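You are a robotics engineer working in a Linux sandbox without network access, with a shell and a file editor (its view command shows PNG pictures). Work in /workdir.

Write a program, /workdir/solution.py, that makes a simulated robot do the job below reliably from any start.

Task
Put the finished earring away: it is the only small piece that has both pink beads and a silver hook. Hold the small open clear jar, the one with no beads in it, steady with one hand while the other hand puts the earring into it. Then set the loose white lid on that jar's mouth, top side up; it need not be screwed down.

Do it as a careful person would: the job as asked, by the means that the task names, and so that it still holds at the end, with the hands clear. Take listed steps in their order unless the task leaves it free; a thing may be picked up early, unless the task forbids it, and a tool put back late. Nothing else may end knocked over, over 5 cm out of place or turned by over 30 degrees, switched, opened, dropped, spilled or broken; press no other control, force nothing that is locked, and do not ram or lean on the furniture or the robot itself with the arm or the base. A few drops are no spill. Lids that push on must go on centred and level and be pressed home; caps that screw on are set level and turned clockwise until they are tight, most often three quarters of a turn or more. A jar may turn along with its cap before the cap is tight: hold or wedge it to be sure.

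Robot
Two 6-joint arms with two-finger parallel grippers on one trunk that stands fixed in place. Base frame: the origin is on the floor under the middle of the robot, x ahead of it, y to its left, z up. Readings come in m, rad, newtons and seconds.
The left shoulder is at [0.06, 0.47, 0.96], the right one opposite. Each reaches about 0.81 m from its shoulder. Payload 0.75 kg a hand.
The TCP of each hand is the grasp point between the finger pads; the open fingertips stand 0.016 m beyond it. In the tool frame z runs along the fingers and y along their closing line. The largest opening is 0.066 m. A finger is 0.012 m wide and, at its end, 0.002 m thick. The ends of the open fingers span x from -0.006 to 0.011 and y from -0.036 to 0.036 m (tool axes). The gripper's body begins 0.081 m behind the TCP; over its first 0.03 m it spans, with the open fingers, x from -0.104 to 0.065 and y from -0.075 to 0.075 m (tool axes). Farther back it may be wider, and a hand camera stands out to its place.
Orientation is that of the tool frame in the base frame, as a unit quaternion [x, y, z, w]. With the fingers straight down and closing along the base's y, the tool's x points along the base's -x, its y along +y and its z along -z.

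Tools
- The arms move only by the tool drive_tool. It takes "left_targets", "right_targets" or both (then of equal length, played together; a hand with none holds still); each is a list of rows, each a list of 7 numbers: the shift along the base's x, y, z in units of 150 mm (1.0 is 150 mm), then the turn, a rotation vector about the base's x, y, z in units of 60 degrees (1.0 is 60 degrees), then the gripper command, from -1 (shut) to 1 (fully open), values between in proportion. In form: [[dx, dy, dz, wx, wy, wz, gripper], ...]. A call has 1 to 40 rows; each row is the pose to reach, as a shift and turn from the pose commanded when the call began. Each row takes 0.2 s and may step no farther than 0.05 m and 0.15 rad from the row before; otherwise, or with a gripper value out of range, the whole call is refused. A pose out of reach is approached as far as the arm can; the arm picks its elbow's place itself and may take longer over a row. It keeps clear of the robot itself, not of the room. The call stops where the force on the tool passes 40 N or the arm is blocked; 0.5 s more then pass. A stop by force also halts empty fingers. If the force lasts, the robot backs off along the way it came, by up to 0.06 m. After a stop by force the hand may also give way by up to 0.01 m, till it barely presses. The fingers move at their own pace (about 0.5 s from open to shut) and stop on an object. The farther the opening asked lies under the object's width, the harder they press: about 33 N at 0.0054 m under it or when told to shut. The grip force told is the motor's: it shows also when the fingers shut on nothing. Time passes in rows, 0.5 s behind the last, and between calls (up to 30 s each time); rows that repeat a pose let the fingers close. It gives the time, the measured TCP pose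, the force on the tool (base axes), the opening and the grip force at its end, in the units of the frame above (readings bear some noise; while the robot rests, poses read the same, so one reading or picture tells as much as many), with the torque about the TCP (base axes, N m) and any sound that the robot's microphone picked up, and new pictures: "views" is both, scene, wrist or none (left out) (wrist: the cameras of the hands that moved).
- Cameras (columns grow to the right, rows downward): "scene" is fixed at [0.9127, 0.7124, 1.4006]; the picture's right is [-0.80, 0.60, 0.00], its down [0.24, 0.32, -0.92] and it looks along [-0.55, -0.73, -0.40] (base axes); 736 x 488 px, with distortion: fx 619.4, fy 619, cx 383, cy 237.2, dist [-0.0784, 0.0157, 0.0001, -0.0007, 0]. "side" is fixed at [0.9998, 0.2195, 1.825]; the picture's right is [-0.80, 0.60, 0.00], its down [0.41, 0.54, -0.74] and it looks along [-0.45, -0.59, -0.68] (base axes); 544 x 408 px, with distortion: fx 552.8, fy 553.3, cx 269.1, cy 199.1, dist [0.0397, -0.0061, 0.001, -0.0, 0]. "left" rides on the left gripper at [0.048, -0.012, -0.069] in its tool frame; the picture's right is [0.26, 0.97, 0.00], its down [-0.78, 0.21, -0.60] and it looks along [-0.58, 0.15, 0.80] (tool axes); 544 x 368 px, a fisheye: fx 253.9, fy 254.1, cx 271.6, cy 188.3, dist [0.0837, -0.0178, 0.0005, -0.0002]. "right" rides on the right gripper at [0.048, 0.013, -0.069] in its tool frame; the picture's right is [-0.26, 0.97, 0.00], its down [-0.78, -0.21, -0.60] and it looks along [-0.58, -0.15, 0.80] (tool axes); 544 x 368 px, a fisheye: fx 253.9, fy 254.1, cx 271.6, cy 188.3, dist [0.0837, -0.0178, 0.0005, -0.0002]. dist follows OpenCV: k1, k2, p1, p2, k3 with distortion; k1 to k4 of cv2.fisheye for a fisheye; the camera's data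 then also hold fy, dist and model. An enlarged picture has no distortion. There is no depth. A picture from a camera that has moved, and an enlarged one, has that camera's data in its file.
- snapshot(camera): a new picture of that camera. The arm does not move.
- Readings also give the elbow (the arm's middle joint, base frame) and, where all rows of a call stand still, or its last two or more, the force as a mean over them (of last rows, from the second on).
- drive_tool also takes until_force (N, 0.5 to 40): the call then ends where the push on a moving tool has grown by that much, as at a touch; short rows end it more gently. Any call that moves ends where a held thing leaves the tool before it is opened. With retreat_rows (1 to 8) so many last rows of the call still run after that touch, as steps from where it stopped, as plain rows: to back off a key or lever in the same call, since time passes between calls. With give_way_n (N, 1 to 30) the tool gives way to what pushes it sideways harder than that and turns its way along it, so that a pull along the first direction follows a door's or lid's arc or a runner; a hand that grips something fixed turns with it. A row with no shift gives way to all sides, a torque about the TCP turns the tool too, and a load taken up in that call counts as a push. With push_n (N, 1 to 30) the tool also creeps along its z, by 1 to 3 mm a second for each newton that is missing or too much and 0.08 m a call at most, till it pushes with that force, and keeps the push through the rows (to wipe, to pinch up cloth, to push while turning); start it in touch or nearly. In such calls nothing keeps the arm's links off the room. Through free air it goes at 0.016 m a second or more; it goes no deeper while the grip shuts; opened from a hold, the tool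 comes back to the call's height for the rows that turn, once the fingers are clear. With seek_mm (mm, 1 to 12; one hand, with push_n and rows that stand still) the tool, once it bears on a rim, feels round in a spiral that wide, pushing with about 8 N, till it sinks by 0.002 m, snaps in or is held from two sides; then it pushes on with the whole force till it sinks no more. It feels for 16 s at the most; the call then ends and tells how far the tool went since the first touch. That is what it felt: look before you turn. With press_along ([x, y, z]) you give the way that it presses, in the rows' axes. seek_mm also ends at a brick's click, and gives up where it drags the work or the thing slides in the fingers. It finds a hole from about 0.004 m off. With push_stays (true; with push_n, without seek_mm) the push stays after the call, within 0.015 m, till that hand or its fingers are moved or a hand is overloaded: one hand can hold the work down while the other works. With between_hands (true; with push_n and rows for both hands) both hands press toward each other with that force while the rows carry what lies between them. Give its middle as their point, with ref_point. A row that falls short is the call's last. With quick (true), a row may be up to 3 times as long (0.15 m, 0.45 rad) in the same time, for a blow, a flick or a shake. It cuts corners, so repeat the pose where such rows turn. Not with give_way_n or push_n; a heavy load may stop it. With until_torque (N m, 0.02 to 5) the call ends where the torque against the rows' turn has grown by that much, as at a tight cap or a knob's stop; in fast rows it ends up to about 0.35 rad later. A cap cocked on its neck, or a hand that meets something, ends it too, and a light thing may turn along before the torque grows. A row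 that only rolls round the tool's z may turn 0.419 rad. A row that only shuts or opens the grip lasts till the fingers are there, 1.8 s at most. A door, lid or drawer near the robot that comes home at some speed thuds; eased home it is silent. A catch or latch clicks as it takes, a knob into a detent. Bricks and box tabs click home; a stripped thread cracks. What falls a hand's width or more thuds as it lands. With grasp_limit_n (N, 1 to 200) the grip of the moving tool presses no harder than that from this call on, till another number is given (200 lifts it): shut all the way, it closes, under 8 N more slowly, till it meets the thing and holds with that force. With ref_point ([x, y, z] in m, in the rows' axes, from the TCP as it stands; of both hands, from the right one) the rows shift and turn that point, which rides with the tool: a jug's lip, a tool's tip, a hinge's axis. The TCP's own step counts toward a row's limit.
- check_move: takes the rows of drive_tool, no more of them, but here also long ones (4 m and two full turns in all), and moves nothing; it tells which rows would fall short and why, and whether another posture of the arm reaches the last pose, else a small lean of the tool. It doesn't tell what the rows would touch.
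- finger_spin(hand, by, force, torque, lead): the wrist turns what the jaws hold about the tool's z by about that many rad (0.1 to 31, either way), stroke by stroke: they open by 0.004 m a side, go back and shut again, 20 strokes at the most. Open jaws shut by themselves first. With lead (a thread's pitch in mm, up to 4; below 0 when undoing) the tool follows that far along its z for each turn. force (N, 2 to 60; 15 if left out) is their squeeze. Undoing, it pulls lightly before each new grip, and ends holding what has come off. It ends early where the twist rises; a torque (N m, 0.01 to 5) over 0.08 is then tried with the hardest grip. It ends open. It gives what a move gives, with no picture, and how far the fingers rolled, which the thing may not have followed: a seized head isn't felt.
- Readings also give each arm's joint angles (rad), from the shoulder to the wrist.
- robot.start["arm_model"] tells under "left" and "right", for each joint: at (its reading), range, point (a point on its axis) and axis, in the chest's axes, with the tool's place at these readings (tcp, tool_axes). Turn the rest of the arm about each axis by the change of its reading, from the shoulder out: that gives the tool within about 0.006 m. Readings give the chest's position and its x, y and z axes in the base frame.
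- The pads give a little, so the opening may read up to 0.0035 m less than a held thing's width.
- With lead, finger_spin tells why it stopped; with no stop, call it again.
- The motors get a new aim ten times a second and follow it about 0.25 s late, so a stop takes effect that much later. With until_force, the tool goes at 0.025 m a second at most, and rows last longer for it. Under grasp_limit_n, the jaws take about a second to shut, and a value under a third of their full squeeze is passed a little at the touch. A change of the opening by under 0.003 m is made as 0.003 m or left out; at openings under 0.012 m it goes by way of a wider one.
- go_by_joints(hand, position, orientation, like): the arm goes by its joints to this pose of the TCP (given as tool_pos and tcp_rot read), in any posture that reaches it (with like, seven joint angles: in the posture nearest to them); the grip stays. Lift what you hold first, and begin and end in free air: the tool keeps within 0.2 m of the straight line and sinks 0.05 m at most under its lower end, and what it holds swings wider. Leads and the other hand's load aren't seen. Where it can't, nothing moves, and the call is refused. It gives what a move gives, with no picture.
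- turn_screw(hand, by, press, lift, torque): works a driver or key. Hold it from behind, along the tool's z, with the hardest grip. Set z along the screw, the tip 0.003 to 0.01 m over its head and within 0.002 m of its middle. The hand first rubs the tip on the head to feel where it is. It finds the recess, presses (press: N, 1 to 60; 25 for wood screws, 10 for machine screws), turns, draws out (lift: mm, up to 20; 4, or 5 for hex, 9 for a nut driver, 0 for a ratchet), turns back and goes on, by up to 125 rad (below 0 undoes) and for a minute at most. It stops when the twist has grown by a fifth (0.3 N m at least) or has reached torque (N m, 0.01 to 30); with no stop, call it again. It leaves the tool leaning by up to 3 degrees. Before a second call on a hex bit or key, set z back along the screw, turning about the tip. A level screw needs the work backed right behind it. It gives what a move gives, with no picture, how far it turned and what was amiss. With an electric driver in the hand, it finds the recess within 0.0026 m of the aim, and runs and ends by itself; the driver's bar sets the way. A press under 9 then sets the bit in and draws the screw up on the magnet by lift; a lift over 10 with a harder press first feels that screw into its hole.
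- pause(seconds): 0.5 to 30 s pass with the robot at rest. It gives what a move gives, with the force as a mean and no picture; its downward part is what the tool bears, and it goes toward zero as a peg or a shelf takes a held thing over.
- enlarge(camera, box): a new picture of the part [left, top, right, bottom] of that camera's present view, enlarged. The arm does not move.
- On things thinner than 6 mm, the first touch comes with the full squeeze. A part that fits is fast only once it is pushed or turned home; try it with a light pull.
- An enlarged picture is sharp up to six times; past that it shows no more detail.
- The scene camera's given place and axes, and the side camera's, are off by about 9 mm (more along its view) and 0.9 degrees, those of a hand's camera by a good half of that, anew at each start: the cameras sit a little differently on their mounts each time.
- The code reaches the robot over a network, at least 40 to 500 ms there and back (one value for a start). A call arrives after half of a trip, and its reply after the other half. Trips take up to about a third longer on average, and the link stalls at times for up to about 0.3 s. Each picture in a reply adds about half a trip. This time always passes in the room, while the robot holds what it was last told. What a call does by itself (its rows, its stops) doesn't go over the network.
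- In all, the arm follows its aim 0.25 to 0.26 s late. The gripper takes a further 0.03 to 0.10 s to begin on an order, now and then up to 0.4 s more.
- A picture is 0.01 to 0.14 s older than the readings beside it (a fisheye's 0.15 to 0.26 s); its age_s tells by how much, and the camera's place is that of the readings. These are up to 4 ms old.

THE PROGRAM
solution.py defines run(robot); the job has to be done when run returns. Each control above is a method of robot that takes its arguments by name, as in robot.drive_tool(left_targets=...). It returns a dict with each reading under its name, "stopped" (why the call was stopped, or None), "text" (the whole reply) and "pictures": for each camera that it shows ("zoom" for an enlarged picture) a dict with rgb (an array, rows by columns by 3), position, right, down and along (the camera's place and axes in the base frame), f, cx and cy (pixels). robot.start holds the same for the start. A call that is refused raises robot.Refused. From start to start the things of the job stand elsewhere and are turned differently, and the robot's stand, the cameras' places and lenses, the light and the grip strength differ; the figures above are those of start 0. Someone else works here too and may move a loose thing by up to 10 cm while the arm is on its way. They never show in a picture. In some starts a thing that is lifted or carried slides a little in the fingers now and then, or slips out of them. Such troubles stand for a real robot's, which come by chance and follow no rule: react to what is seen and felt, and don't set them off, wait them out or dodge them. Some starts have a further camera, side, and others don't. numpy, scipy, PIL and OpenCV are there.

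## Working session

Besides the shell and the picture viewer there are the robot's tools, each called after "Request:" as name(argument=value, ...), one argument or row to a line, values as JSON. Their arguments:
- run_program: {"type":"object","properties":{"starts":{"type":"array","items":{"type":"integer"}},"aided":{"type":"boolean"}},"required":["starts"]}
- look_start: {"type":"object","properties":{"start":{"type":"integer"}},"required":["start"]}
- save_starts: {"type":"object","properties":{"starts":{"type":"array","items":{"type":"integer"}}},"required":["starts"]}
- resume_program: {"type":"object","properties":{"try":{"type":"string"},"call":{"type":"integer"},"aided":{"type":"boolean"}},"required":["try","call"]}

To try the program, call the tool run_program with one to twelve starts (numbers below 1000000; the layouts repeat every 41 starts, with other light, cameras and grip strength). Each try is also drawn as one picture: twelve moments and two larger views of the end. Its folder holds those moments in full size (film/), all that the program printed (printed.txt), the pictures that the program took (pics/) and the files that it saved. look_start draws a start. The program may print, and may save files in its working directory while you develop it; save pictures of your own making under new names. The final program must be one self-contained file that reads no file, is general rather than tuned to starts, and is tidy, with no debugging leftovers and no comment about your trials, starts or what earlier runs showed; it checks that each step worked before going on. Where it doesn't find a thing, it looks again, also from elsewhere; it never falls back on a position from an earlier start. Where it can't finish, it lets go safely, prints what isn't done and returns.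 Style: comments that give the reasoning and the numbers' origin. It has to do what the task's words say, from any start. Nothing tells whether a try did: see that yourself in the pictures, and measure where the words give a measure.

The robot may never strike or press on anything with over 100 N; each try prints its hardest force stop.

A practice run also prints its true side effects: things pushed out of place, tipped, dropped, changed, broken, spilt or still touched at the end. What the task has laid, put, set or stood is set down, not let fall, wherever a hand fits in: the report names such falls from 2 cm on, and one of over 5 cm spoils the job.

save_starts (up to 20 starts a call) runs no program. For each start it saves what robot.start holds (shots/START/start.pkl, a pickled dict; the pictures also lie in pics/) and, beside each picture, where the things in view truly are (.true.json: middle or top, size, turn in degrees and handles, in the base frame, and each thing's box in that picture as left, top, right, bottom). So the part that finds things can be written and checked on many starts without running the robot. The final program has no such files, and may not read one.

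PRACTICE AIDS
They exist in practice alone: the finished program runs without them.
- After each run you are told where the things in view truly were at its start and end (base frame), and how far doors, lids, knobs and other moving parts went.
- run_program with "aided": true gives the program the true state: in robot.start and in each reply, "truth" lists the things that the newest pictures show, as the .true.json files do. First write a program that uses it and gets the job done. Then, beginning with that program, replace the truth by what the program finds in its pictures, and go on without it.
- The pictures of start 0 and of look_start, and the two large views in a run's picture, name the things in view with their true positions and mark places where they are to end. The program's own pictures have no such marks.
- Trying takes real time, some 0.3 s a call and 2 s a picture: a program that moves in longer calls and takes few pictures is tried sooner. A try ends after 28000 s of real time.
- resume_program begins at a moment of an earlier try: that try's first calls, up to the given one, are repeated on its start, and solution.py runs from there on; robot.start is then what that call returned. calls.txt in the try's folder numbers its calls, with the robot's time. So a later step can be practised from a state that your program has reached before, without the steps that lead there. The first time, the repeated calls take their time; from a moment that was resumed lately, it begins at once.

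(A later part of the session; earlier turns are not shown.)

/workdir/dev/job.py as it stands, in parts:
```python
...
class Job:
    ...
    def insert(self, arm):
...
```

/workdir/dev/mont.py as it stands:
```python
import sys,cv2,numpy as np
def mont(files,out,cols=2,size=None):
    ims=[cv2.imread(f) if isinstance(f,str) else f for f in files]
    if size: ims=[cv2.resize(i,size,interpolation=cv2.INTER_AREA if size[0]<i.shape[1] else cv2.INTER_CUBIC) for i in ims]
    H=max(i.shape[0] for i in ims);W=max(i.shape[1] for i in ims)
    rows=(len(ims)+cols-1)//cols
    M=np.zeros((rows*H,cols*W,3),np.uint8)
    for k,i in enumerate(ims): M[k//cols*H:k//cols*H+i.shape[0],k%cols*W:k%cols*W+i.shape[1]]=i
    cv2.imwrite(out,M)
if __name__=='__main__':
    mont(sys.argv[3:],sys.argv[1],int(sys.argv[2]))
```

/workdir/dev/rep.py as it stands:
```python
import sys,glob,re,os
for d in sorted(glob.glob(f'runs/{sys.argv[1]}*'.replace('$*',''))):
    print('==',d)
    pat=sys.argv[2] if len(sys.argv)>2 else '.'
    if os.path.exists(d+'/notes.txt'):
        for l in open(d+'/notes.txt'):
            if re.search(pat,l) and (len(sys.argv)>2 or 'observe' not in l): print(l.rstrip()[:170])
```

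```bash
cd /workdir && cat dev/see.py
```

```text
from collections import namedtuple
from contextlib import suppress
from itertools import product

import cv2
import numpy as np
from scipy import ndimage
from scipy.optimize import least_squares
from scipy.spatial.transform import Rotation

MM = 0.001
UP = np.array([0.0, 0.0, 1.0])
TIP = 0.016
BENCH = 0.76
NECK = 12.4 * MM


def unit(v):
    return v / np.linalg.norm(v, axis=-1, keepdims=True)


def turn(rotvec):
    return Rotation.from_rotvec(rotvec).as_matrix()


def rotvec(matrix):
    return Rotation.from_matrix(matrix).as_rotvec()


def heading(angle):
    return np.stack([np.cos(angle), np.sin(angle), np.zeros_like(angle)], -1)


class View:
    def __init__(self, picture, position=None, axes=None):
        self.picture = picture
        self.rgb = picture["rgb"].astype(np.float32)
        self.grey = self.rgb.mean(2)
        self.position = np.array(picture["position"]) if position is None else position
        self.axes = picture_axes(picture) if axes is None else axes
        self.f = np.array([picture["f"], picture.get("fy", picture["f"])])
        self.centre = np.array([picture["cx"], picture["cy"]])
        self.fisheye = picture.get("model") == "fisheye"
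        self.dist = picture.get("dist", [0.0] * 4)

    def project(self, points):
        p = (points - self.position) @ self.axes
        k = self.dist
        if self.fisheye:
            r = np.hypot(p[..., 0], p[..., 1]) + 1e-12
            t = np.arctan2(r, p[..., 2])
            t2 = t * t
            scale = t * (1 + t2 * (k[0] + t2 * (k[1] + t2 * (k[2] + t2 * k[3])))) / r
        else:
            z = np.maximum(p[..., 2], 1e-6)
            r2 = np.minimum((p[..., 0] ** 2 + p[..., 1] ** 2) / z ** 2, 2.0)
            scale = (1 + r2 * (k[0] + r2 * k[1])) / z
        return self.centre + self.f * p[..., :2] * scale[..., None]

    def sample(self, image, pixels):
        uv = np.clip(pixels, -9, 9999).astype(np.float32)
        return cv2.remap(image, uv[..., 0], uv[..., 1], cv2.INTER_LINEAR, borderValue=(np.nan,) * 3)


def picture_axes(picture):
    axes = np.stack([picture["right"], picture["down"], picture["along"]], 1)
    return Rotation.from_matrix(axes).as_matrix()


# ---- fingers
def finger_edges(width):
    edges = []
    for side in (1, -1):
        y = side * width / 2
        along = np.linspace(0.2, 0.8, 6)[:, None]
        front, back = np.array([8.5 * MM, y, TIP]), np.array([-1.1 * MM, y, TIP])
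        edges.append((front + (back - front) * along, [0, side, 0]))
        depth = np.linspace(4, 45, 20)[:, None] * MM
        edges.append((back + depth * [-0.355, side * 0.096, -1], [1, side, 0]))
        depth = np.linspace(4, 34, 16)[:, None] * MM
        edges.append((front + [0, side * 2.2 * MM, 0] + depth * [0.207, side * 0.415, -1], [-1, -side, 0]))
    return edges


def outward_normals(view, points, inner_points):
    pixels = view.project(points)
    normals = unit(np.gradient(pixels, axis=0)[:, ::-1] * [1, -1])
    return pixels, normals * np.sign(((pixels - view.project(inner_points)) * normals).sum())


def find_edges(view, image, pixels, normals, reach, sign=1):
    steps = np.linspace(-1, 1, max(17, int(8 * reach) | 1)) * reach
    values = view.sample(image, pixels[:, None] + steps[None, :, None] * normals[:, None])
    rise = np.gradient(values, steps, axis=1)
    seen = np.isfinite(rise).all(1)
    rise = np.nan_to_num(sign * rise if sign else np.abs(rise))
    best = rise.argmax(1)
    top = rise.max(1)
    regions = np.cumsum(rise < 0.6 * top[:, None], 1)
    weights = np.clip(rise - 0.6 * top[:, None], 0, None) * (regions == regions[np.arange(len(best)), best][:, None])
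    offsets = (weights * steps).sum(1) / (weights.sum(1) + 1e-9)
    inside = (best > 0) & (best < len(steps) - 1)
    return pixels + offsets[:, None] * normals, np.where(seen, top * inside, np.nan)


def calibrate_mount(picture, position, axes, width):
    view = View(picture)
    image = cv2.GaussianBlur(view.grey, (0, 0), 0.6)
    edges = finger_edges(width)
    points = np.vstack([p for p, _ in edges])

    def place(x):
        view.position, view.axes = position + x[:3], turn(x[3:]) @ axes

    x = np.zeros(6)
    for reach in (40, 25, 12, 5, 4):
        place(x)
        pixels, normals = map(np.vstack, zip(*[outward_normals(view, p, p + MM * np.array(i)) for p, i in edges]))
        found, strength = find_edges(view, image, pixels, normals, reach)
        good = strength > 6

        def misfit(x):
            place(x)
            gaps = ((view.project(points) - found) * normals).sum(1)[good]
            return np.r_[gaps, x[:3] / 0.02, x[3:] / (0.01 if reach < 10 else 0.002)]
        x = least_squares(misfit, x, loss="cauchy", f_scale=reach / 10, x_scale=0.01).x
    agree = (np.abs(misfit(x)[:-6]) < 0.5).sum() / len(points)
    return view.position, view.axes, agree


class Plan:
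    """top view"""
    def __init__(self, view, centre, half, step, axes=np.eye(3)):
        self.step, self.n = step, int(half / step)
        ticks = np.arange(-self.n, self.n + 1) * step
        x, y = np.meshgrid(ticks, ticks)
        self.points = centre + np.stack([x, y, 0 * x], -1) @ axes.T
        self.view, self.pixels = view, view.project(self.points)

    def of(self, image):
        return self.view.sample(image, self.pixels)


Edge = namedtuple("Edge", "radius height rounding sign half")
Round = namedtuple("Round", "name height edges")
JAR = Round("jar", 45.6 * MM, [Edge(21.2 * MM, -1.15 * MM, 1.15 * MM, -1, 0), Edge(19.5 * MM, 0, 0, 1, 0)])
SHADED_JAR = Round("jar", JAR.height, [edge._replace(sign=0) for edge in JAR.edges])
JAR_AND_RIM = Round("jar", JAR.height, SHADED_JAR.edges + [Edge(17.65 * MM, NECK, 0, 1, 1), Edge(18.35 * MM, NECK, 0, -1, 1)])
LID = Round("lid", 12 * MM, [Edge(21.3 * MM, -1 * MM, 0.8 * MM, -1, 0)])
SHADED_LID = Round("lid", 12 * MM, [Edge(21.3 * MM, -1 * MM, 0.9 * MM, 0, -1), Edge(21.4 * MM, -0.2 * MM, 0, 0, 1), Edge(22.2 * MM, -12 * MM, 0, 0, 1)])
ANGLES = np.arange(90) * 2 * np.pi / 90


def spokes(axis):
    first = unit(np.cross([0, 1, 0], axis))
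    return np.cos(ANGLES)[:, None] * first + np.sin(ANGLES)[:, None] * np.cross(axis, first)


def cylinder(top, axis, radius, length):
    rim = top + radius * spokes(axis)
    return np.vstack([rim, rim - length * axis])


def log_image(view, hidden=()):
    """Log brightness, with NaN on the black fingers and behind the convex bodies in `hidden`."""
    size = max(3, int(view.f[0] / 60) | 1)
    dark = (view.grey < 0.45 * np.percentile(view.grey, 80)).astype(np.uint8)
    dark = cv2.dilate(cv2.morphologyEx(dark, cv2.MORPH_OPEN, np.ones((size, size))), np.ones((size + 2, size + 2)))
    dark = sum((silhouette(view, body) for body in hidden), dark)
    smooth = cv2.GaussianBlur(view.grey, (0, 0), max(0.6, view.f[0] / 600))
    return np.where(dark == 0, np.log(smooth + 5), np.nan).astype(np.float32)


def round_candidates(view, image, thing, around, half, wide):
    """(score, centre, axis) of the circles that match the thing's edges, the best first."""
    step, tilts, scales = (MM, [0], 1.07 ** np.arange(-2, 3)) if wide else (0.6 * MM, [-0.1, 0, 0.1], 1.06 ** np.arange(-5, 6))
    ticks = np.arange(-int(0.033 / step), int(0.033 / step) + 1) * step
    offsets = ticks + 1j * ticks[:, None]
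    kernels = []
    for scale in scales:
        bands = [np.exp(-0.5 * ((abs(offsets) - scale * (edge.radius + edge.rounding)) / (0.8 * MM)) ** 2) for edge in thing.edges]
        kernels.append(np.mean([edge.sign * band / band.sum() for edge, band in zip(thing.edges, bands)], 0) * np.exp(1j * np.angle(offsets)))
    found = []
    for tilt in product(tilts, tilts, [0]):
        plan = Plan(view, around, half, step, turn(tilt))
        gy, gx = map(np.nan_to_num, np.gradient(cv2.GaussianBlur(plan.of(image), (0, 0), 0.7)))
        slope = np.hypot(gx, gy)
        field = slope / (slope + 0.012 * step / MM) * np.exp(1j * np.arctan2(gy, gx))
        scores = [sum(cv2.filter2D(np.float32(part(field)), -1, np.float32(part(kernel))) for part in (np.real, np.imag)) for kernel in kernels]
        score, which = np.max(scores, 0), np.argmax(scores, 0)
        for peak in zip(*np.nonzero((score == ndimage.maximum_filter(score, int(0.012 / step))) & (score > 0.04))):
            found.append((score[peak], view.position + (plan.points[peak] - view.position) / scales[which[peak]], turn(tilt) @ UP))
    return sorted(found, key=lambda candidate: -candidate[0])


Fit = namedtuple("Fit", "centre axis quality seen debug")


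def fit_round(view, image, thing, centre, axis=UP, tilt_doubt=0.05, pinned=np.zeros(3), search=2.5 * MM):
    rays = spokes(axis)
    frame = np.array([rays[0], np.cross(axis, rays[0])])
    near = np.where(rays @ unit(view.position - centre) > 0.2, 1, -1)
    used = np.concatenate([near * edge.half >= 0 for edge in thing.edges])

    def circles(x):
        tilt = turn(x[3:] @ frame)
        return [x[:3] + (edge.radius * rays + edge.height * axis) @ tilt.T for edge in thing.edges]

    x = np.r_[centre, 0, 0]
    for reach in np.geomspace(search, 0.8 * MM, 4):
        parts = []
        for points, edge in zip(circles(x), thing.edges):
            pixels, outward = outward_normals(view, points, points.mean(0))
            across = unit(np.cross(np.gradient(points, axis=0), points - view.position))
            scale = np.abs(((view.project(points + 0.1 * MM * across) - pixels) * outward).sum(1)) / (0.1 * MM)
            shift = outward * (edge.rounding * scale)[:, None]
            found, rise = find_edges(view, image, pixels + shift, outward, max(1.5, reach * scale.mean()), edge.sign)
            parts.append((found - shift, outward, rise * scale * MM, scale))
        found, normals, strength, scales = (np.concatenate(part)[used] for part in zip(*parts))
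        seen, strength = np.isfinite(strength), np.nan_to_num(strength)
        weight = np.clip(strength / max(np.percentile(strength, 75), 0.02), 0, 1)
        start = x

        def gaps(x):
            return ((view.project(np.vstack(circles(x))[used]) - found) * normals).sum(1) / scales

        def misfit(x):
            held = (x[:3] - centre) @ pinned / (0.5 * MM), np.cross(x[3:] @ frame, axis) @ pinned / 0.02
            return np.r_[weight * np.arcsinh(gaps(x) / (reach / 5)) / 2, x[3:] / tilt_doubt, (x[:3] - start[:3]) / 0.02, held]
        x = least_squares(misfit, x, x_scale=0.01, loss="soft_l1", f_scale=0.5, max_nfev=12).x
    agree = (np.abs(gaps(x)) < max(0.3 * MM, 0.5 / scales.mean())) * np.clip(strength / 0.03, 0, 1)
    return Fit(x[:3], turn(x[3:] @ frame) @ axis, agree.sum() / max(seen.sum(), 0.6 * len(seen)), seen.mean(), (found, agree, view.project(np.vstack(circles(x))[used])))


def best_fit(view, image, thing, starts, **options):
    return max((fit_round(view, image, thing, *start, **options) for start in starts), key=lambda fit: fit.quality)


def is_flat(view, image, fit):
    """True where nothing stands out within the circle: a lid's top, unlike a dish, a ring or the lid's hollow side."""
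    values = view.sample(image, view.project(fit.centre + np.arange(2, 19, 2)[:, None, None] * MM * spokes(fit.axis)))
    return np.mean(np.abs(np.diff(values, axis=0)) > 0.032) < 0.1


# ---- earring
BEAD = 3.0 * MM
PIVOT = 7.9 * MM
HOOK = np.array([[0, 0], [3.8, 0], [9.0, 2.7], [10.2, 7.0], [12.5, 9.9], [15.5, 10.3], [18.5, 8.0], [20.2, 3.5], [21.7, 0.0], [29.4, -6.6]]) * 0.96 * MM


def pinkness(view):
    """How much red and blue both exceed green, against the bench's own white."""
    white = np.median(view.rgb[view.grey > np.percentile(view.grey, 60)], 0)
    rgb = cv2.GaussianBlur(view.rgb / white, (0, 0), 0.8) + 0.1
    return np.log(np.minimum(rgb[..., 0], rgb[..., 2]) / rgb[..., 1]).astype(np.float32)


def pink_spots(view, around, half):
    """(centre, axis angle, area, strength) of the bead-sized pink spots on the level of `around`."""
    plan = Plan(view, around, half, MM if half > 0.07 else 0.25 * MM)
    pink = np.nan_to_num(plan.of(pinkness(view)))
    labels, _ = ndimage.label(pink > 0.03)
    spots = []
    for number, box in enumerate(ndimage.find_objects(labels), 1):
        values = np.where(labels[box] == number, pink[box], 0)
        inside = values > 0.45 * values.max()
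        area = inside.sum() * plan.step ** 2
        if 15 * MM ** 2 < area < 150 * MM ** 2 and values.max() > 0.045:
            points = plan.points[box][inside]
            long_axis = np.linalg.eigh(np.cov(points[:, :2].T))[1][:, 1]
            spots.append((points.mean(0), np.arctan2(long_axis[1], long_axis[0]), area, values.max()))
    return spots


def silhouette(view, body):
    """A mask of the picture for the points' convex hull."""
    hull = cv2.convexHull(np.clip(view.project(body), -5000, 5000).astype(np.int32))
    return cv2.fillConvexPoly(np.zeros(view.grey.shape, np.float32), hull, 1)


def pink_amount(view, body):
    """Area times pinkness, as for the spots, within the outline of a convex body."""
    pink = pinkness(view) * silhouette(view, body)
    return pink[pink > 0.04].sum() * (np.linalg.norm(body.mean(0) - view.position) / view.f[0]) ** 2


def hook_points(hinge, side, count=50):
    """The wire in the beads' frame (x from the beads toward the hinge)."""
    length = np.r_[0, np.cumsum(np.linalg.norm(np.diff(HOOK, axis=0), axis=1))]
    along = np.linspace(2 * MM, length[-1], count)
    wire = (np.interp(along, length, HOOK[:, 0]) + 1j * np.interp(along, length, HOOK[:, 1])) * np.exp(1j * hinge) + PIVOT
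    return wire if side > 0 else wire.conj()


def fit_hook(view, centre, angle, hidden=()):
    plan = Plan(view, centre - 2 * MM * UP, 0.045, 0.2 * MM)
    grey = cv2.GaussianBlur(np.log(np.nan_to_num(plan.of(view.grey)) + 5).astype(np.float32), (0, 0), 1.0)
    disc = cv2.getStructuringElement(cv2.MORPH_ELLIPSE, (11, 11))
    ridge = np.maximum(cv2.morphologyEx(grey, cv2.MORPH_BLACKHAT, disc), cv2.morphologyEx(grey, cv2.MORPH_TOPHAT, disc))
    ridge = np.clip((ridge - 2 * np.median(ridge)) / 0.1, 0, 1)
    ridge *= np.isfinite(plan.of(log_image(view, hidden)))
    ridge = cv2.GaussianBlur(cv2.dilate(ridge, np.ones((5, 5))), (0, 0), 2.0)

    def value(points):
        rows, columns = (np.clip(np.rint(v / plan.step).astype(int) + plan.n, 0, 2 * plan.n) for v in (points.imag, points.real))
        return ridge[rows, columns]

    hinges = np.radians(np.arange(-130, 131, 2.0))[:, None]
    ticks = np.linspace(-1.4, 1.4, 5) * MM
    shifts = (ticks + 1j * ticks[:, None]).reshape(-1, 1, 1)
    fits = []
    for end in (angle, angle + np.pi):
        for side in (1, -1):
            for scale in (0.93, 1.0, 1.07):
                wires = ((scale * hook_points(hinges, side) + shifts) * np.exp(1j * end)).reshape(-1, 50)
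                cover = value(wires).mean(1)
                fits.append((cover.max(), end, side, wires[cover.argmax()]))
    cover, end, side, wire = max(fits, key=lambda fit: fit[0])
    grid = np.arange(-40, 41) * MM
    grid = (grid + 1j * grid[:, None]).ravel()
    from_wire = np.abs(grid[:, None] - wire).min(1)
    from_beads = np.abs(grid[:, None] - np.linspace(-9, 8, 9) * MM * np.exp(1j * end)).min(1) - 2 * MM
    stray = value(grid[np.abs(np.minimum(from_wire, from_beads) - 5.5 * MM) < 2.5 * MM]).mean()
    return cover, stray, end, side
```

Request:
run_program(
  starts=[5,7,10],
  aided=true,
)

```text
start 5: the program ran to its end; ended at 266 s after 110 calls; force stops 0; side effects: none; picture: runs/040_start5/film.png
truly, at the start (base frame, m): spare bead jar middle [0.479, 0.096, 0.789], turned -142.0 degrees; bead earring middle [0.439, -0.156, 0.761], turned -146.0 degrees; jar lid middle [0.53, 0.17, 0.766], turned -90.0 degrees; bead drop middle [0.428, -0.144, 0.763], turned to -60.6 degrees (shut -125.0, open 125.0); round-nose pliers handle middle [0.632, -0.055, 0.766], turned to -0.0 degrees (shut 0.0, open 15.0); round-nose pliers middle [0.657, -0.052, 0.766], turned -90.0 degrees; sorting dish middle [0.7, -0.2, 0.772], turned -90.0 degrees
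truly, at the end (base frame, m): spare bead jar middle [0.458, 0.04, 0.789], turned -142.0 degrees; bead earring middle [0.453, 0.036, 0.765], turned 79.0 degrees; jar lid middle [0.458, 0.04, 0.818], turned -109.0 degrees; sorting dish middle [0.68, 0.38, 0.772], turned -90.0 degrees; sponge middle [0.68, -0.48, 0.776]; kitchen scale tare button middle [0.624, 0.615, 0.779], slid to -0.0 (shut 0.0, open 0.002)
truly, parts that move: bead drop turns from -125 (shut) to 125 (open) degrees: -60.6 at the start, -125 to -13.4 on the way, -124.6 at the end; round-nose pliers handle turns from 0 (shut) to 15 (open) degrees: -0 at the start, -0 to -0 on the way, -0 at the end; pin end turns from 0 (shut) to 85 (open) degrees: -0 at the start, -0 to -0 on the way, -0 at the end; pin end turns from 0 (shut) to 85 (open) degrees: -0 at the start, -0 to -0 on the way, -0 at the end; pin end turns from 0 (shut) to 85 (open) degrees: -0 at the start, -0 to -0 on the way, -0 at the end; kitchen scale tare button slides from 0 (shut) to 2 (open) mm: -0 at the start, -0 to -0 on the way, -0 at the end

start 7: the program ran to its end; ended at 188 s after 87 calls; force stops 0; side effects: none; picture: runs/040_start7/film.png
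truly, at the start (base frame, m): spare bead jar middle [0.342, 0.024, 0.789], turned 150.0 degrees; bead earring middle [0.281, -0.094, 0.761], turned 158.0 degrees; jar lid middle [0.38, 0.17, 0.766], turned -90.0 degrees; bead drop middle [0.284, -0.079, 0.763], turned to -60.6 degrees (shut -125.0, open 125.0); round-nose pliers handle middle [0.482, -0.055, 0.766], turned to -0.0 degrees (shut 0.0, open 15.0); round-nose pliers middle [0.507, -0.051, 0.766], turned -90.0 degrees; ear hook middle [0.555, 0.126, 0.761], turned -29.0 degrees; sorting dish middle [0.55, -0.2, 0.772], turned -90.0 degrees; ear hook middle [0.571, 0.1, 0.761], turned -5.0 degrees; bead link middle [0.572, 0.113, 0.763], turned 66.0 degrees; ear hook middle [0.57, 0.095, 0.761], turned -92.0 degrees; ear hook middle [0.571, 0.07, 0.761], turned 9.0 degrees; ear hook middle [0.57, 0.069, 0.761], turned -166.0 degrees; ear hook middle [0.587, 0.191, 0.761], turned -1.0 degrees; bead link middle [0.628, 0.159, 0.763], turned 145.0 degrees; bead link middle [0.636, 0.136, 0.763], turned 51.0 degrees
truly, at the end (base frame, m): spare bead jar middle [0.345, 0.024, 0.789], turned 148.0 degrees; bead earring middle [0.345, 0.024, 0.765], turned 132.0 degrees; jar lid middle [0.345, 0.024, 0.818], turned -63.0 degrees; sorting dish middle [0.53, 0.38, 0.772], turned -90.0 degrees; sponge middle [0.53, -0.48, 0.776]; brass bangle middle [0.57, -0.37, 0.762], turned -90.0 degrees; sorting dish middle [0.61, 0.47, 0.772], turned -90.0 degrees; sorting dish middle [0.55, -0.2, 0.772], turned -90.0 degrees; water jug middle [0.58, -0.625, 0.832], turned -70.0 degrees; steel bangle middle [0.6, -0.285, 0.762], turned -90.0 degrees; ear hook middle [0.587, 0.191, 0.761], turned -1.0 degrees; ear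 hook middle [0.555, 0.126, 0.761], turned -29.0 degrees; kitchen scale middle [0.56, 0.67, 0.769], turned -90.0 degrees
truly, parts that move: bead drop turns from -125 (shut) to 125 (open) degrees: -60.6 at the start, -96.8 to -15.1 on the way, -96.8 at the end; round-nose pliers handle turns from 0 (shut) to 15 (open) degrees: -0 at the start, -0 to -0 on the way, -0 at the end

start 10: the program ran to its end; ended at 817 s after 296 calls; force stops 0; side effects: none; picture: runs/040_start10/film.png
truly, at the start (base frame, m): spare bead jar middle [0.451, -0.116, 0.789], turned -101.0 degrees; jar lid middle [0.48, 0.12, 0.766], turned -90.0 degrees; bead drop middle [0.513, -0.215, 0.763], turned to -60.6 degrees (shut -125.0, open 125.0); round-nose pliers handle middle [0.582, -0.105, 0.766], turned to -0.0 degrees (shut 0.0, open 15.0); round-nose pliers middle [0.607, -0.102, 0.766], turned -90.0 degrees; sorting dish middle [0.65, -0.25, 0.772], turned -90.0 degrees; ear hook middle [0.655, 0.076, 0.761], turned -29.0 degrees; ear hook middle [0.643, 0.155, 0.761], turned -35.0 degrees; ear hook middle [0.671, 0.019, 0.761], turned 9.0 degrees; ear hook middle [0.671, 0.05, 0.761], turned -5.0 degrees; ear hook middle [0.67, 0.045, 0.761], turned -92.0 degrees; bead link middle [0.672, 0.063, 0.763], turned 66.0 degrees; ear hook middle [0.67, 0.019, 0.761], turned -166.0 degrees; ear hook middle [0.683, 0.137, 0.761], turned -151.0 degrees
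truly, at the end (base frame, m): spare bead jar middle [0.439, -0.064, 0.789], turned -106.0 degrees; jar lid middle [0.369, -0.061, 0.766], turned -31.0 degrees; sorting dish middle [0.63, 0.33, 0.772], turned -90.0 degrees; sponge middle [0.63, -0.53, 0.776]; bead drop middle [0.423, -0.065, 0.767], turned to -117.6 degrees (shut -125.0, open 125.0); brass bangle middle [0.67, -0.42, 0.762], turned -90.0 degrees; sorting dish middle [0.65, -0.25, 0.772], turned -90.0 degrees
truly, parts that move: bead drop turns from -125 (shut) to 125 (open) degrees: -60.6 at the start, -123.9 to -14.3 on the way, -117.6 at the end; round-nose pliers handle turns from 0 (shut) to 15 (open) degrees: -0 at the start, -0 to -0 on the way, -0 at the end; flat-nose pliers handle turns from 0 (shut) to 24 (open) degrees: -0 at the start, -0 to -0 on the way, -0 at the end; cleaner time key slides from 0 (shut) to 2 (open) mm: -0 at the start, -0 to -0 on the way, -0 at the end; cleaner start key slides from 0 (shut) to 2 (open) mm: -0 at the start, -0 to -0 on the way, -0 at the end; cleaner lid turns from 0 (shut) to 100 (open) degrees: -0 at the start, -0 to -0 on the way, -0 at the end; kitchen scale tare button slides from 0 (shut) to 2 (open) mm: -0 at the start, -0 to -0 on the way, -0 at the end
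the jar is not where it was: starting the step over
the lid has not caught on the neck
the lid has not caught on the neck
the left hand was stopped: stopped in row 6 (left hand): the held thing left the tool; the commanded pose is now the measured one: starting the step over
the lid was not found: starting the step over
the lid was not found: starting the step over
Not done: the earring is in the jar, but the lid is not seated on it.
```

```bash
cd /workdir && python dev/rep.py 040_start10 | cut -c1-190 | grep -v observe | head -150
```

```text
== runs/040_start10
   qualities [0.91, 0.93, 0.91, 0.93]
 measure left lid [479.4 136.3 773.8] [-34.6 138.8 989.7] 0.933
 measure earring [ 508.9 -217.9  763. ] 0.952 0.009 0.115 -1
   qualities [0.76, 0.75, 0.77, 0.75, 0.63, 0.6, 0.63, 0.62, 0.62, 0.59, 0.4, 0.4, 0.44, 0.58]
 measure right jar [ 448.7 -120.2  807.9] [ 58.1   4.3 998.3] 0.767
   qualities [0.75, 0.76, 0.76, 0.74, 0.56, 0.64, 0.62, 0.56, 0.61, 0.63, 0.6, 0.59, 0.59, 0.26]
 measure right jar [ 447.9 -120.5  807.2] [ 54.  -18.2 998.4] 0.763
bring jar [-24.  56.  -0.] 0.061
hold plan ('right', 20, 55, 0.15)
   qualities [0.73, 0.73, 0.41, 0.73, 0.59, 0.59, 0.53, 0.59, 0.52, 0.45, 0.38, 0.46, 0.54, 0.39]
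 measure right jar [ 454.4 -115.3  809.7] [  8.3 -17.7 999.8] 0.732
   qualities [0.6, 0.58, 0.45, 0.33, 0.56, 0.43, 0.34, 0.58, 0.42, 0.41, 0.28, 0.39, 0.41, 0.35]
 measure right jar [ 453.3 -121.   810.4] [ 17.9 -37.7 999.1] 0.597
 take jar 0.044
 measure earring [ 508.3 -218.4  763. ] 0.944 0.009 0.103 -1
pick plan (0, 25, 0, 0, 0.0)
 measure earring [ 512.5 -221.1  763. ] 0.936 0.005 0.086 -1
 measure earring [ 514.7 -221.   763. ] 0.918 0.008 0.091 -1
 measure earring [ 515.3 -221.3  763. ] 0.919 0.01 0.071 -1
 measure earring [ 515.1 -221.   762.3] 0.921 0.017 0.091 -1
 floor [ 515.4 -220.4  759.3] [-0.3 -0.7  3. ]
 take earring 0.005
hold plan ('left', -20, 55, 0.14)
   qualities [0.41, 0.41, 0.43, 0.43, 0.45, 0.41, 0.39, 0.35, 0.77, 0.33, 0.38, 0.39, 0.49, 0.47]
!! the jar is not where it was
   qualities [0.81, 0.8, 0.81, 0.81]
 measure left jar [426.3 -54.9 799.6] [ 23.  -44.7 998.7] 0.814
hold plan ('left', -20, 55, 0.13)
   qualities [0.84, 0.84, 0.68, 0.57]
 measure left jar [415.3 -70.9 803.8] [ 27.4  -3.8 999.6] 0.844
   qualities [0.82, 0.82, 0.56, 0.44]
 measure left jar [417.3 -72.6 805. ] [ 23.3   2.1 999.7] 0.822
 take jar 0.046
insert plan (280, 35, 60, 0.031, 1.65)
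   qualities [0.79, 0.8, 0.8, 0.8]
 measure right jar [423.1 -69.6 808.1] [ 16.   -4.3 999.9] 0.804
   qualities [0.81, 0.81, 0.8, 0.41]
 measure right jar [423.9 -69.6 808.5] [ 14.1  -2.4 999.9] 0.813
 deepest [-1.4  7.9 -5. ]
 at [ 0.8  8.5 -4.8]
pink 0.0 5.371
   qualities [0.8, 0.89, 0.89, 0.88]
 measure left lid [479.6 135.5 774.6] [ 76.  -53.5 995.7] 0.889
lid plan left 35.0 0.378 0.154
   qualities [0.89, 0.89, 0.88, 0.88]
 measure left lid [486.1 126.9 775. ] [  2.8 -38.1 999.3] 0.889
   qualities [0.88, 0.89, 0.87, 0.88]
 measure left lid [485.7 125.1 774.6] [ -0.6 -43.7 999. ] 0.889
 nudge [ 0.4 -0.2  1. ]
 take lid 0.044
 lid grasp [ 1.1  0.  10.8] [-587.   -27.9 -809.1] 0.611
   true lid-jar (rad,tan,z) [-36.2 -34.  102. ] jar [425. -67. 789.]
 in hand [ 1.6 -0.  12.7] [-509.9  -20.  -860. ] [0.89, 0.89, 0.44, 0.89, 0.59]
   true lid-jar (rad,tan,z) [-36.2 -34.  102. ] jar [425. -67. 789.]
   qualities [0.64, 0.63, 0.62, 0.75, 0.67, 0.66, 0.67, 0.77, 0.67, 0.79, 0.65, 0.77, 0.62, 0.62]
 measure left jar [430.  -57.9 801.8] [ -3.  -36.1 999.3] 0.785
 ring [429.8 -61.2 802.2] twist [3.6 0.6 0.9] height 90.447 elbow 1.171
   true lid-jar (rad,tan,z) [ -8.7 -11.1  71. ] jar [425. -67. 789.]
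 in hand [ 1.6 -0.  12.8] [-506.1  -20.  -862.2] [0.93, 0.63, 0.95, 0.93, 0.93]
   true lid-jar (rad,tan,z) [ -8.7 -11.1  71. ] jar [425. -67. 789.]
   qualities [0.64, 0.64, 0.66, 0.68, 0.68, 0.68, 0.68, 0.67, 0.81, 0.82, 0.81, 0.66, 0.8, 0.65]
 measure left jar [429.3 -59.  803. ] [ -1.6 -39.9 999.2] 0.823
 ring [429.2 -61.4 802.9] twist [1.2 0.5 0.3] height 59.357 elbow 0.958
 nudge [-1.8  0.4 -1.1]
 nudge [ 0.8 -0.2  0.7]
 slid [-11.3  -0.7  -1.2]
   true lid-jar (rad,tan,z) [-0.5 -0.9 34. ] jar [431. -64. 789.]
 hooked [-4.1 -0.4  0.2] 0.332 0.417
!! not hooked
   true lid-jar (rad,tan,z) [ -9.1 -17.8  72. ] jar [431. -63. 789.]
 in hand [ 1.6  0.  12.8] [-503.1  -19.4 -864. ] [0.91, 0.66, 0.92, 0.91, 0.92]
   true lid-jar (rad,tan,z) [ -9.6 -18.7  72. ] jar [431. -63. 789.]
   qualities [0.68, 0.65, 0.66, 0.7, 0.74, 0.72, 0.73, 0.7, 0.74, 0.83, 0.68, 0.81, 0.67, 0.62]
 measure left jar [435.2 -54.3 802.8] [ -2.7 -40.3 999.2] 0.827
 ring [435.  -56.8 802.6] twist [1.2 0.4 0.3] height 60.179 elbow 0.958
 nudge [1.3 0.1 2.5]
 nudge [ 0.1 -0.  -0.4]
 slid [-10.5  -0.8  -0.2]
   true lid-jar (rad,tan,z) [-0.5 -0.8 33. ] jar [436. -59. 789.]
 hooked [-6.8 -0.3  0.1] 0.296 0.411
!! not hooked
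   true lid-jar (rad,tan,z) [-10.8 -20.3  72. ] jar [437. -59. 789.]
 in hand [ 1.5  0.  12.9] [-522.2  -17.8 -852.6] [0.94, 0.6, 0.48, 0.94, 0.94]
   true lid-jar (rad,tan,z) [-10.8 -20.3  72. ] jar [437. -59. 789.]
   qualities [0.67, 0.69, 0.69, 0.7, 0.71, 0.71, 0.7, 0.69, 0.72, 0.82, 0.67, 0.67, 0.81, 0.43]
 measure left jar [441.1 -50.8 802.9] [ -4.3 -45.3 999. ] 0.82
 ring [440.9 -53.5 802.7] twist [ 0.5 -0.4  0. ] height 59.999 elbow 0.966
!! the left hand was stopped: stopped in row 6 (left hand): the held thing left the tool; the commanded pose is now the measured one
!! lost lid
   qualities [0.29, 0.3, 0.26, 0.6]
   qualities [0.65, 0.67, 0.75, 0.64]
   qualities [0.83, 0.67, 0.67, 0.86]
   qualities [0.67, 0.65, 0.76, 0.74]
   qualities [0.96, 0.97, 0.94, 0.97]
!! the lid was not found
   qualities [0.62, 0.59, 0.64, 0.6]
   qualities [0.76, 0.69, 0.82, 0.69]
   qualities [0.74, 0.8, 0.81, 0.8]
   qualities [0.5, 0.43, 0.59, 0.47]
   qualities [0.73, 0.7, 0.66, 0.81]
   qualities [0.4, 0.32, 0.41, 0.35]
   qualities [0.33, 0.32, 0.38, 0.34]
!! the lid was not found
```

View /workdir/runs/040_start10/film.png

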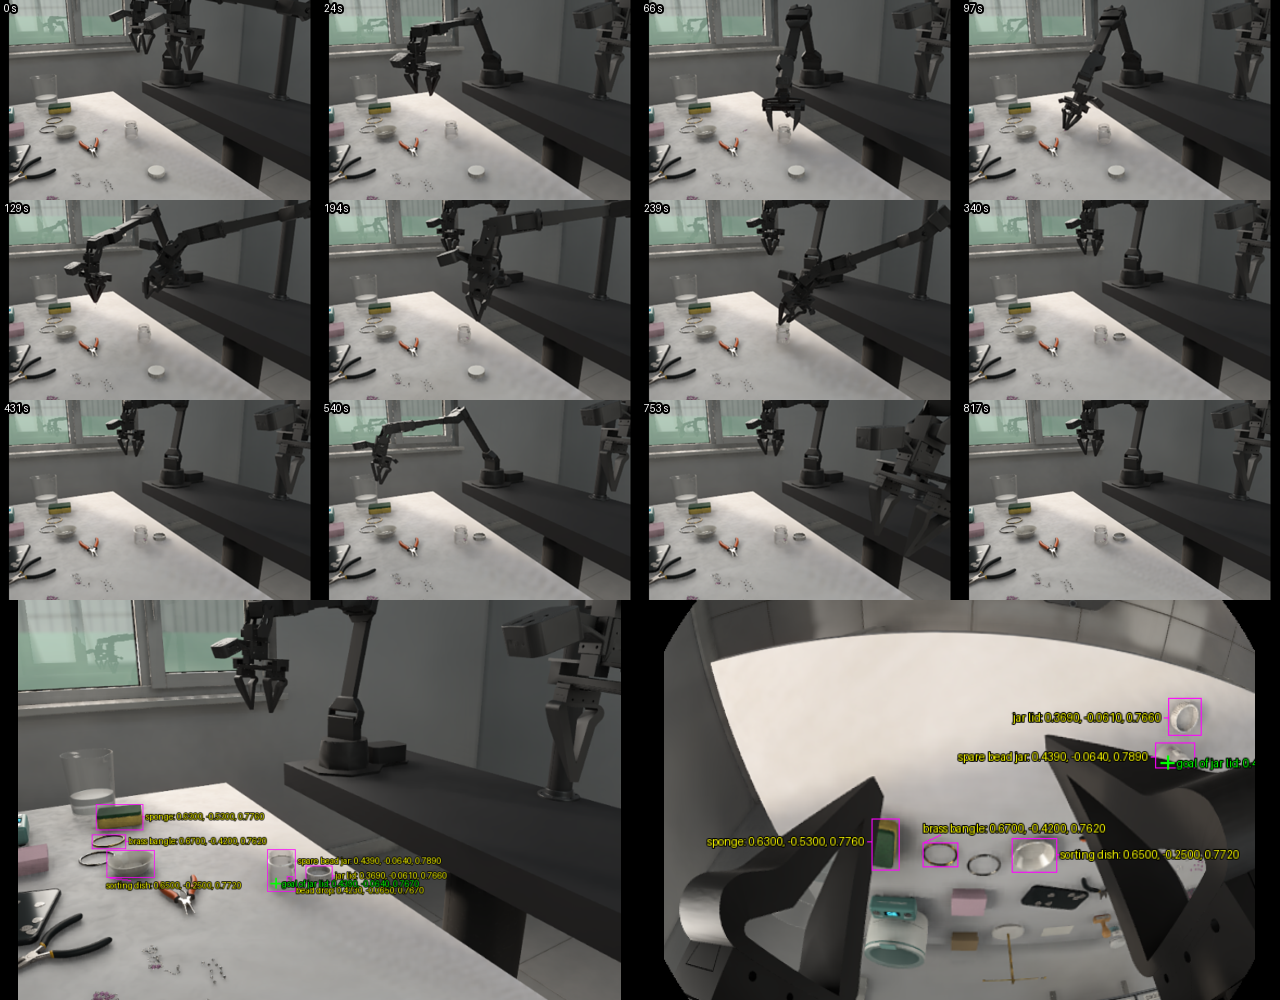

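```bash
cd /workdir && cat dev/show.py && cat dev/data.py && python - <<'E'
import sys; sys.path.insert(0,'dev')
from data import *
import pickle
R=pickle.load(open('runs/040_start10/rec.pkl','rb')) if __import__('os').path.exists('runs/040_start10/rec.pkl') else None
print(len(R))
for k,r in enumerate(R[:60]): print(k,r['side'],r['stack'][:3])
E
```

```text
from data import *
from mont import mont
import sys
pat,sel=sys.argv[1],sys.argv[2]
cols=int(sys.argv[3]) if len(sys.argv)>3 else 4
S=int(sys.argv[4]) if len(sys.argv)>4 else 380
ims=[]
for run,k,v in recs(pat):
    st=v.stack
    if eval(sel):
        im=v.rgb.astype(np.uint8)[...,::-1].copy();f=S/max(im.shape[:2]);im=cv2.resize(im,None,fx=f,fy=f,interpolation=cv2.INTER_AREA)
        cv2.putText(im,f'{run[9:]} {k} {st[1][:9]} {st[2][:9]}',(4,14),0,0.45,(0,0,255),1);ims.append(im)
print(len(ims));mont(ims[:24],'v/a.png',cols)
from see import *
import pickle,glob,json,os
from scipy.spatial.transform import Rotation as R
np.set_printoptions(precision=4,suppress=True,linewidth=200)
def tool(r,h): return np.array(r[h+'_tool_pos']),R.from_quat(r[h+'_tcp_rot']).as_matrix()
def mounts(s):
    M={}
    for h in ('left','right'):
        p,Rt=tool(s,h);c=s['pictures'][h]
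        M[h]=calibrate_mount(c,Rt.T@(c['position']-p),Rt.T@picture_axes(c),s[h+'_gripper_width'])
    return M
def hview(c,r,h,M):
    p,Rt=tool(r,h);v=View(c,p+Rt@M[h][0],Rt@M[h][1]);v.tool=(p,Rt);v.width=r[h+'_gripper_width'];return v
def starts():
    for i in sorted(int(x) for x in os.listdir('shots')):
        s=pickle.load(open(f'shots/{i}/start.pkl','rb'));T={}
        for c in s['pictures']:
            for t in json.load(open(f'shots/{i}/pics/000_{c}.true.json'))['things']: T.setdefault(t['name'],np.array(t['centre']))
        yield i,s,T
def logviews(f):
    log=pickle.load(open(f,'rb'));M=mounts(log[0]);T={}
    for r in log:
        for t in r.get('truth',[]): T[t['name']]=np.array(t['centre'])
        if 'tag' not in r: continue
        k=list(r['pictures'])[0]
        if k!='zoom': h=k;last=r
        yield r['tag'],h,hview(r['pictures'][k],last,h,M),dict(T)
def recs(pat):
    for f in sorted(glob.glob(f'runs/{pat}*/rec.pkl'.replace('$*',''))):
        for k,r in enumerate(pickle.load(open(f,'rb'))):
            v=View(r['picture'],r['position'],r['axes']);v.tool=r['tool'];v.width=r['width'];v.side=r['side'];v.stack=r['stack'];v.place=r['place'];v.truth=r.get('truth');v.extra=r.get('extra')
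            yield f.split('/')[1],k,v
def ground(v,z):
    c=v.axes@np.r_[(np.array(v.rgb.shape[1::-1])/2-v.centre)/v.f,1]
    return v.position+c*(z-v.position[2])/c[2]
105
0 left ['__init__', 'init', 'run']
1 right ['__init__', 'init', 'run']
2 left ['confirm', 'find', 'run']
3 left ['close_view', 'measure_round', 'confirm']
4 right ['confirm', 'find', 'stow_earring']
5 right ['close_view', 'measure_earring', 'confirm']
6 right ['confirm', 'find', 'bring_jar']
7 right ['close_view', 'measure_round', 'confirm']
8 right ['close_view', 'measure_round', 'bring_jar']
9 right ['free_spots', 'bring_jar', 'stow_earring']
10 right ['close_view', 'measure_round', 'grip_jar']
11 right ['close_view', 'measure_round', 'grip_jar']
12 right ['confirm', 'find', 'pick_earring']
13 right ['close_view', 'measure_earring', 'confirm']
14 right ['close_view', 'measure_earring', 'pick_earring']
15 right ['close_view', 'measure_earring', 'pick_earring']
16 right ['close_view', 'measure_earring', 'pick_earring']
17 right ['close_view', 'measure_earring', 'pick_earring']
18 left ['close_view', 'measure_round', 'grip_jar']
19 left ['confirm', 'find', 'bring_jar']
20 left ['close_view', 'measure_round', 'confirm']
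21 left ['close_view', 'measure_round', 'grip_jar']
22 left ['close_view', 'measure_round', 'grip_jar']
23 left ['pink_in_jar', 'stow_earring', 'attempt']
24 right ['close_view', 'measure_round', 'insert']
25 right ['close_view', 'measure_round', 'insert']
26 left ['pink_in_jar', 'earring_in_jar', 'stow_earring']
27 left ['confirm', 'find', 'pick_lid']
28 left ['close_view', 'measure_round', 'confirm']
29 left ['close_view', 'measure_round', 'pick_lid']
30 left ['close_view', 'measure_round', 'pick_lid']
31 left ['close_view', 'lid_in_hand', 'set_lid']
32 left ['close_view', 'measure_round', 'set_lid']
33 left ['close_view', 'lid_in_hand', 'set_lid']
34 left ['close_view', 'measure_round', 'set_lid']
35 left ['close_view', 'set_lid', 'close_jar']
36 left ['close_view', 'lid_in_hand', 'set_lid']
37 left ['close_view', 'measure_round', 'set_lid']
38 left ['close_view', 'set_lid', 'close_jar']
39 left ['close_view', 'lid_in_hand', 'set_lid']
40 left ['close_view', 'measure_round', 'set_lid']
41 right ['confirm', 'find', 'pick_lid']
42 right ['close_view', 'measure_round', 'confirm']
43 right ['confirm', 'find', 'pick_lid']
44 right ['close_view', 'measure_round', 'confirm']
45 right ['find', 'pick_lid', 'close_jar']
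46 right ['confirm', 'find', 'pick_lid']
47 right ['confirm', 'find', 'pick_lid']
48 right ['close_view', 'measure_round', 'confirm']
49 right ['confirm', 'find', 'pick_lid']
50 right ['close_view', 'measure_round', 'confirm']
51 left ['find', 'pick_lid', 'close_jar']
52 right ['find', 'pick_lid', 'close_jar']
53 left ['find', 'pick_lid', 'close_jar']
54 right ['find', 'pick_lid', 'close_jar']
55 left ['find', 'pick_lid', 'close_jar']
56 right ['find', 'pick_lid', 'close_jar']
57 left ['find', 'pick_lid', 'close_jar']
58 right ['find', 'pick_lid', 'close_jar']
59 left ['find', 'pick_lid', 'close_jar']
```

```bash
cd /workdir && python dev/show.py 040_start10 "k in (34,35,37,38,40,18)" 3 480; grep set_lid runs/040_start10/drive.txt | cut -c1-200; python dev/rep.py 03 "hooked|true lid-jar.* 3[0-9]\.|==" | cut -c1-150 | tail -90
```

```text
6
221.7 l swing/travel/set_lid/close_jar [375.8 -42.2 903.9] aim [ 4 -2  7] q [-1.08  0.79  1.17  0.33  0.64 -0.15] F [-2.0, 2.3, -4.1] [1.1, -0.5, 0.3] w 0.044 
227.2 l line/place/set_lid/close_jar [404.  -56.2 870.3] aim [ 4 -4  9] q [-1.05  0.63  0.96  0.29  0.74 -0.09] F [-4.0, 7.0, -1.8] [0.3, -0.2, -0.4] w 0.044 
228.9 l line/place/set_lid/close_jar [408.2 -57.1 873.9] aim [ 3 -4  8] q [-1.05  0.63  0.96  0.3   0.73 -0.08] F [4.5, -8.0, 0.6] [-0.2, 1.2, 0.1] w 0.044 
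234.2 l line/place/set_lid/close_jar [417.8 -62.5 844. ] aim [ 3 -4  7] q [-1.04  0.55  0.91  0.31  0.7  -0.1 ] F [-2.5, 3.2, -1.8] [1.1, 0.2, -0.5] w 0.044 
235.7 l nudge/set_lid/close_jar [416.8 -60.6 837. ] aim [ 3 -6  8] q [-1.04  0.55  0.94  0.32  0.67 -0.11] F [-6.5, 11.9, -2.6] [0.8, -0.1, -0.1] w 0.044 
237.2 l nudge/set_lid/close_jar [417.5 -63.  838.7] aim [ 3 -4  7] q [-1.04  0.55  0.94  0.32  0.65 -0.11] F [5.5, -11.6, 0.0] [0.3, -0.2, -0.4] w 0.044 
239.5 l sweep/set_lid/close_jar [426.8 -56.  836.8] aim [ 3 -5 10] q [-1.02  0.55  0.95  0.32  0.64 -0.11] F [8.1, -12.6, -1.9] [0.7, -0.8, 0.0] w 0.044 
242.4 l line/set_lid/close_jar [427.1 -55.9 855.2] aim [ 2 -5  9] q [-1.02  0.58  0.93  0.31  0.69 -0.09] F [1.1, -0.5, -2.6] [0.6, 0.0, -0.6] w 0.044 
244.3 l line/place/set_lid/close_jar [408.3 -56.2 874.4] aim [ 3 -4  8] q [-1.05  0.63  0.96  0.3   0.74 -0.09] F [6.4, -10.5, 0.4] [0.7, -0.5, 0.5] w 0.044 
249.8 l line/place/set_lid/close_jar [421.7 -57.4 839.6] aim [ 4 -5 10] q [-1.03  0.55  0.93  0.31  0.69 -0.08] F [2.7, -5.7, -0.5] [0.1, 0.1, 0.2] w 0.044 
251.4 l line/place/set_lid/close_jar [423.4 -57.6 841.3] aim [ 4 -5  9] q [-1.03  0.55  0.92  0.3   0.7  -0.07] F [0.9, -3.3, -0.3] [0.3, -0.1, 0.5] w 0.044 
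252.9 l nudge/set_lid/close_jar [424.  -58.7 838.7] aim [ 3 -5  7] q [-1.03  0.55  0.93  0.31  0.66 -0.09] F [5.9, -9.4, -1.0] [0.8, 0.1, -0.5] w 0.044 
254.4 l nudge/set_lid/close_jar [423.3 -57.8 835.8] aim [ 4 -5  9] q [-1.03  0.55  0.94  0.31  0.65 -0.1 ] F [-1.6, 1.9, -2.3] [-0.3, 0.5, -0.4] w 0.044 
256.7 l sweep/set_lid/close_jar [432.  -51.8 836. ] aim [ 4 -5  9] q [-1.01  0.55  0.94  0.3   0.66 -0.09] F [-6.6, 11.3, -2.8] [0.7, 1.0, -0.3] w 0.044 
259.4 l line/set_lid/close_jar [432.6 -53.1 855.5] aim [ 3 -3  9] q [-1.01  0.57  0.91  0.29  0.7  -0.07] F [7.6, -12.9, 1.1] [0.4, 0.0, -0.3] w 0.044 
261.4 l line/place/set_lid/close_jar [412.4 -52.1 874.4] aim [ 2 -4  8] q [-1.04  0.63  0.97  0.29  0.73 -0.08] F [1.0, -1.9, -2.5] [0.1, -0.2, -0.5] w 0.044 
266.1 l line/place/set_lid/close_jar [429.  -53.8 838.5] aim [ 2 -5  8] q [-1.02  0.54  0.92  0.3   0.68 -0.06] F [-0.6, 2.9, 0.3] [0.3, -0.2, -0.2] w 0.0258 STOP
== runs/030_start3
== runs/031_start3
== runs/032_start2
== runs/032_start22
== runs/033_start22
== runs/033_start27
== runs/033_start30
== runs/033_start4
== runs/034_start22
   true lid-jar (rad,tan,z) [-1.5 -6.1 37. ] jar [475. -89. 789.]
   true lid-jar (rad,tan,z) [-0.5 -0.8 37. ] jar [481. -84. 789.]
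== runs/034_start27
   true lid-jar (rad,tan,z) [-0.2  5.7 37. ] jar [ 483. -119.  789.]
   true lid-jar (rad,tan,z) [-0.1  1.4 37. ] jar [ 487. -123.  789.]
== runs/034_start30
   true lid-jar (rad,tan,z) [-1.2  5.2 37. ] jar [ 381. -130.  789.]
   true lid-jar (rad,tan,z) [ 0.8  0.6 37. ] jar [ 385. -137.  789.]
== runs/034_start6
   true lid-jar (rad,tan,z) [ 0.2  7.1 36. ] jar [381.  73. 789.]
   true lid-jar (rad,tan,z) [ 0.   1.4 37. ] jar [374.  69. 789.]
== runs/035_start22
   true lid-jar (rad,tan,z) [-0.2  1.4 35. ] jar [471. -91. 789.]
 hooked [ 0.  -0.6  0.4] 0.743 0.544
== runs/035_start37
   true lid-jar (rad,tan,z) [-0.6 -0.8 36. ] jar [515. -54. 789.]
 hooked [-0.4  0.5  0. ] 0.75 0.544
== runs/035_start9
   true lid-jar (rad,tan,z) [-0.1  1.4 38. ] jar [353.  61. 789.]
 hooked [-0.7 -0.7  0.1] 0.537 0.383
== runs/036_start0
   true lid-jar (rad,tan,z) [ 0.6 -1.9 38. ] jar [ 459. -522.  789.]
 hooked [-0.5  0.7  0.5] 0.565 0.372
== runs/036_start4
   true lid-jar (rad,tan,z) [-0.9 -1.8 35. ] jar [356. -14. 789.]
 hooked [-0.1 -0.9 -0. ] 0.37 0.339
== runs/037_start1
   true lid-jar (rad,tan,z) [ 1.8 -0.9 34. ] jar [ 409. -105.  789.]
 hooked [ 0.4 -0.8  0.1] 0.574 0.456
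   true lid-jar (rad,tan,z) [ 1.8 -0.9 32. ] jar [ 409. -105.  789.]
   true lid-jar (rad,tan,z) [ -2.8  32.1 104. ] jar [ 409. -106.  789.]
   true lid-jar (rad,tan,z) [-0.6  0.8 37. ] jar [ 414. -111.  789.]
 hooked [-0.7 -0.5  0.5] 0.574 0.439
== runs/037_start10
== runs/037_start11
   true lid-jar (rad,tan,z) [-1.3 -0.5 37. ] jar [324.  53. 789.]
 hooked [-0.7 -0.1  0.8] 0.435 0.417
== runs/037_start12
   true lid-jar (rad,tan,z) [ -5.6 -37.2 101. ] jar [354.  35. 789.]
   true lid-jar (rad,tan,z) [ 7.1 -9.7 69. ] jar [354.  35. 789.]
   true lid-jar (rad,tan,z) [ 0.3 -1.4 37. ] jar [357.  39. 789.]
 hooked [-0.7  0.8  1.2] 0.528 0.378
   true lid-jar (rad,tan,z) [ 0.  0. 29.] jar [357.  38. 789.]
== runs/037_start3
   true lid-jar (rad,tan,z) [-0.7  0.7 37. ] jar [452. -86. 789.]
 hooked [-0.6  0.4  1.9] 0.593 0.456
== runs/037_start5
== runs/037_start6
   true lid-jar (rad,tan,z) [-0.6  2.1 36. ] jar [373.  67. 789.]
 hooked [-0.3 -0.1  0.5] 0.565 0.428
== runs/037_start7
== runs/037_start8
   true lid-jar (rad,tan,z) [-0.4  1.4 35. ] jar [316. -78. 789.]
 hooked [-0.4  0.4  0.2] 0.565 0.372
== runs/037_start9
   true lid-jar (rad,tan,z) [-0.7  0.7 33. ] jar [356.  60. 789.]
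 hooked [-0.6 -3.1 -0.1] 0.417 0.417
!! not hooked
   true lid-jar (rad,tan,z) [ 1.3  1.5 33. ] jar [350.  58. 789.]
 hooked [-0.5 -2.2  0.1] 0.574 0.406
== runs/038_start5
== runs/039_start5
```

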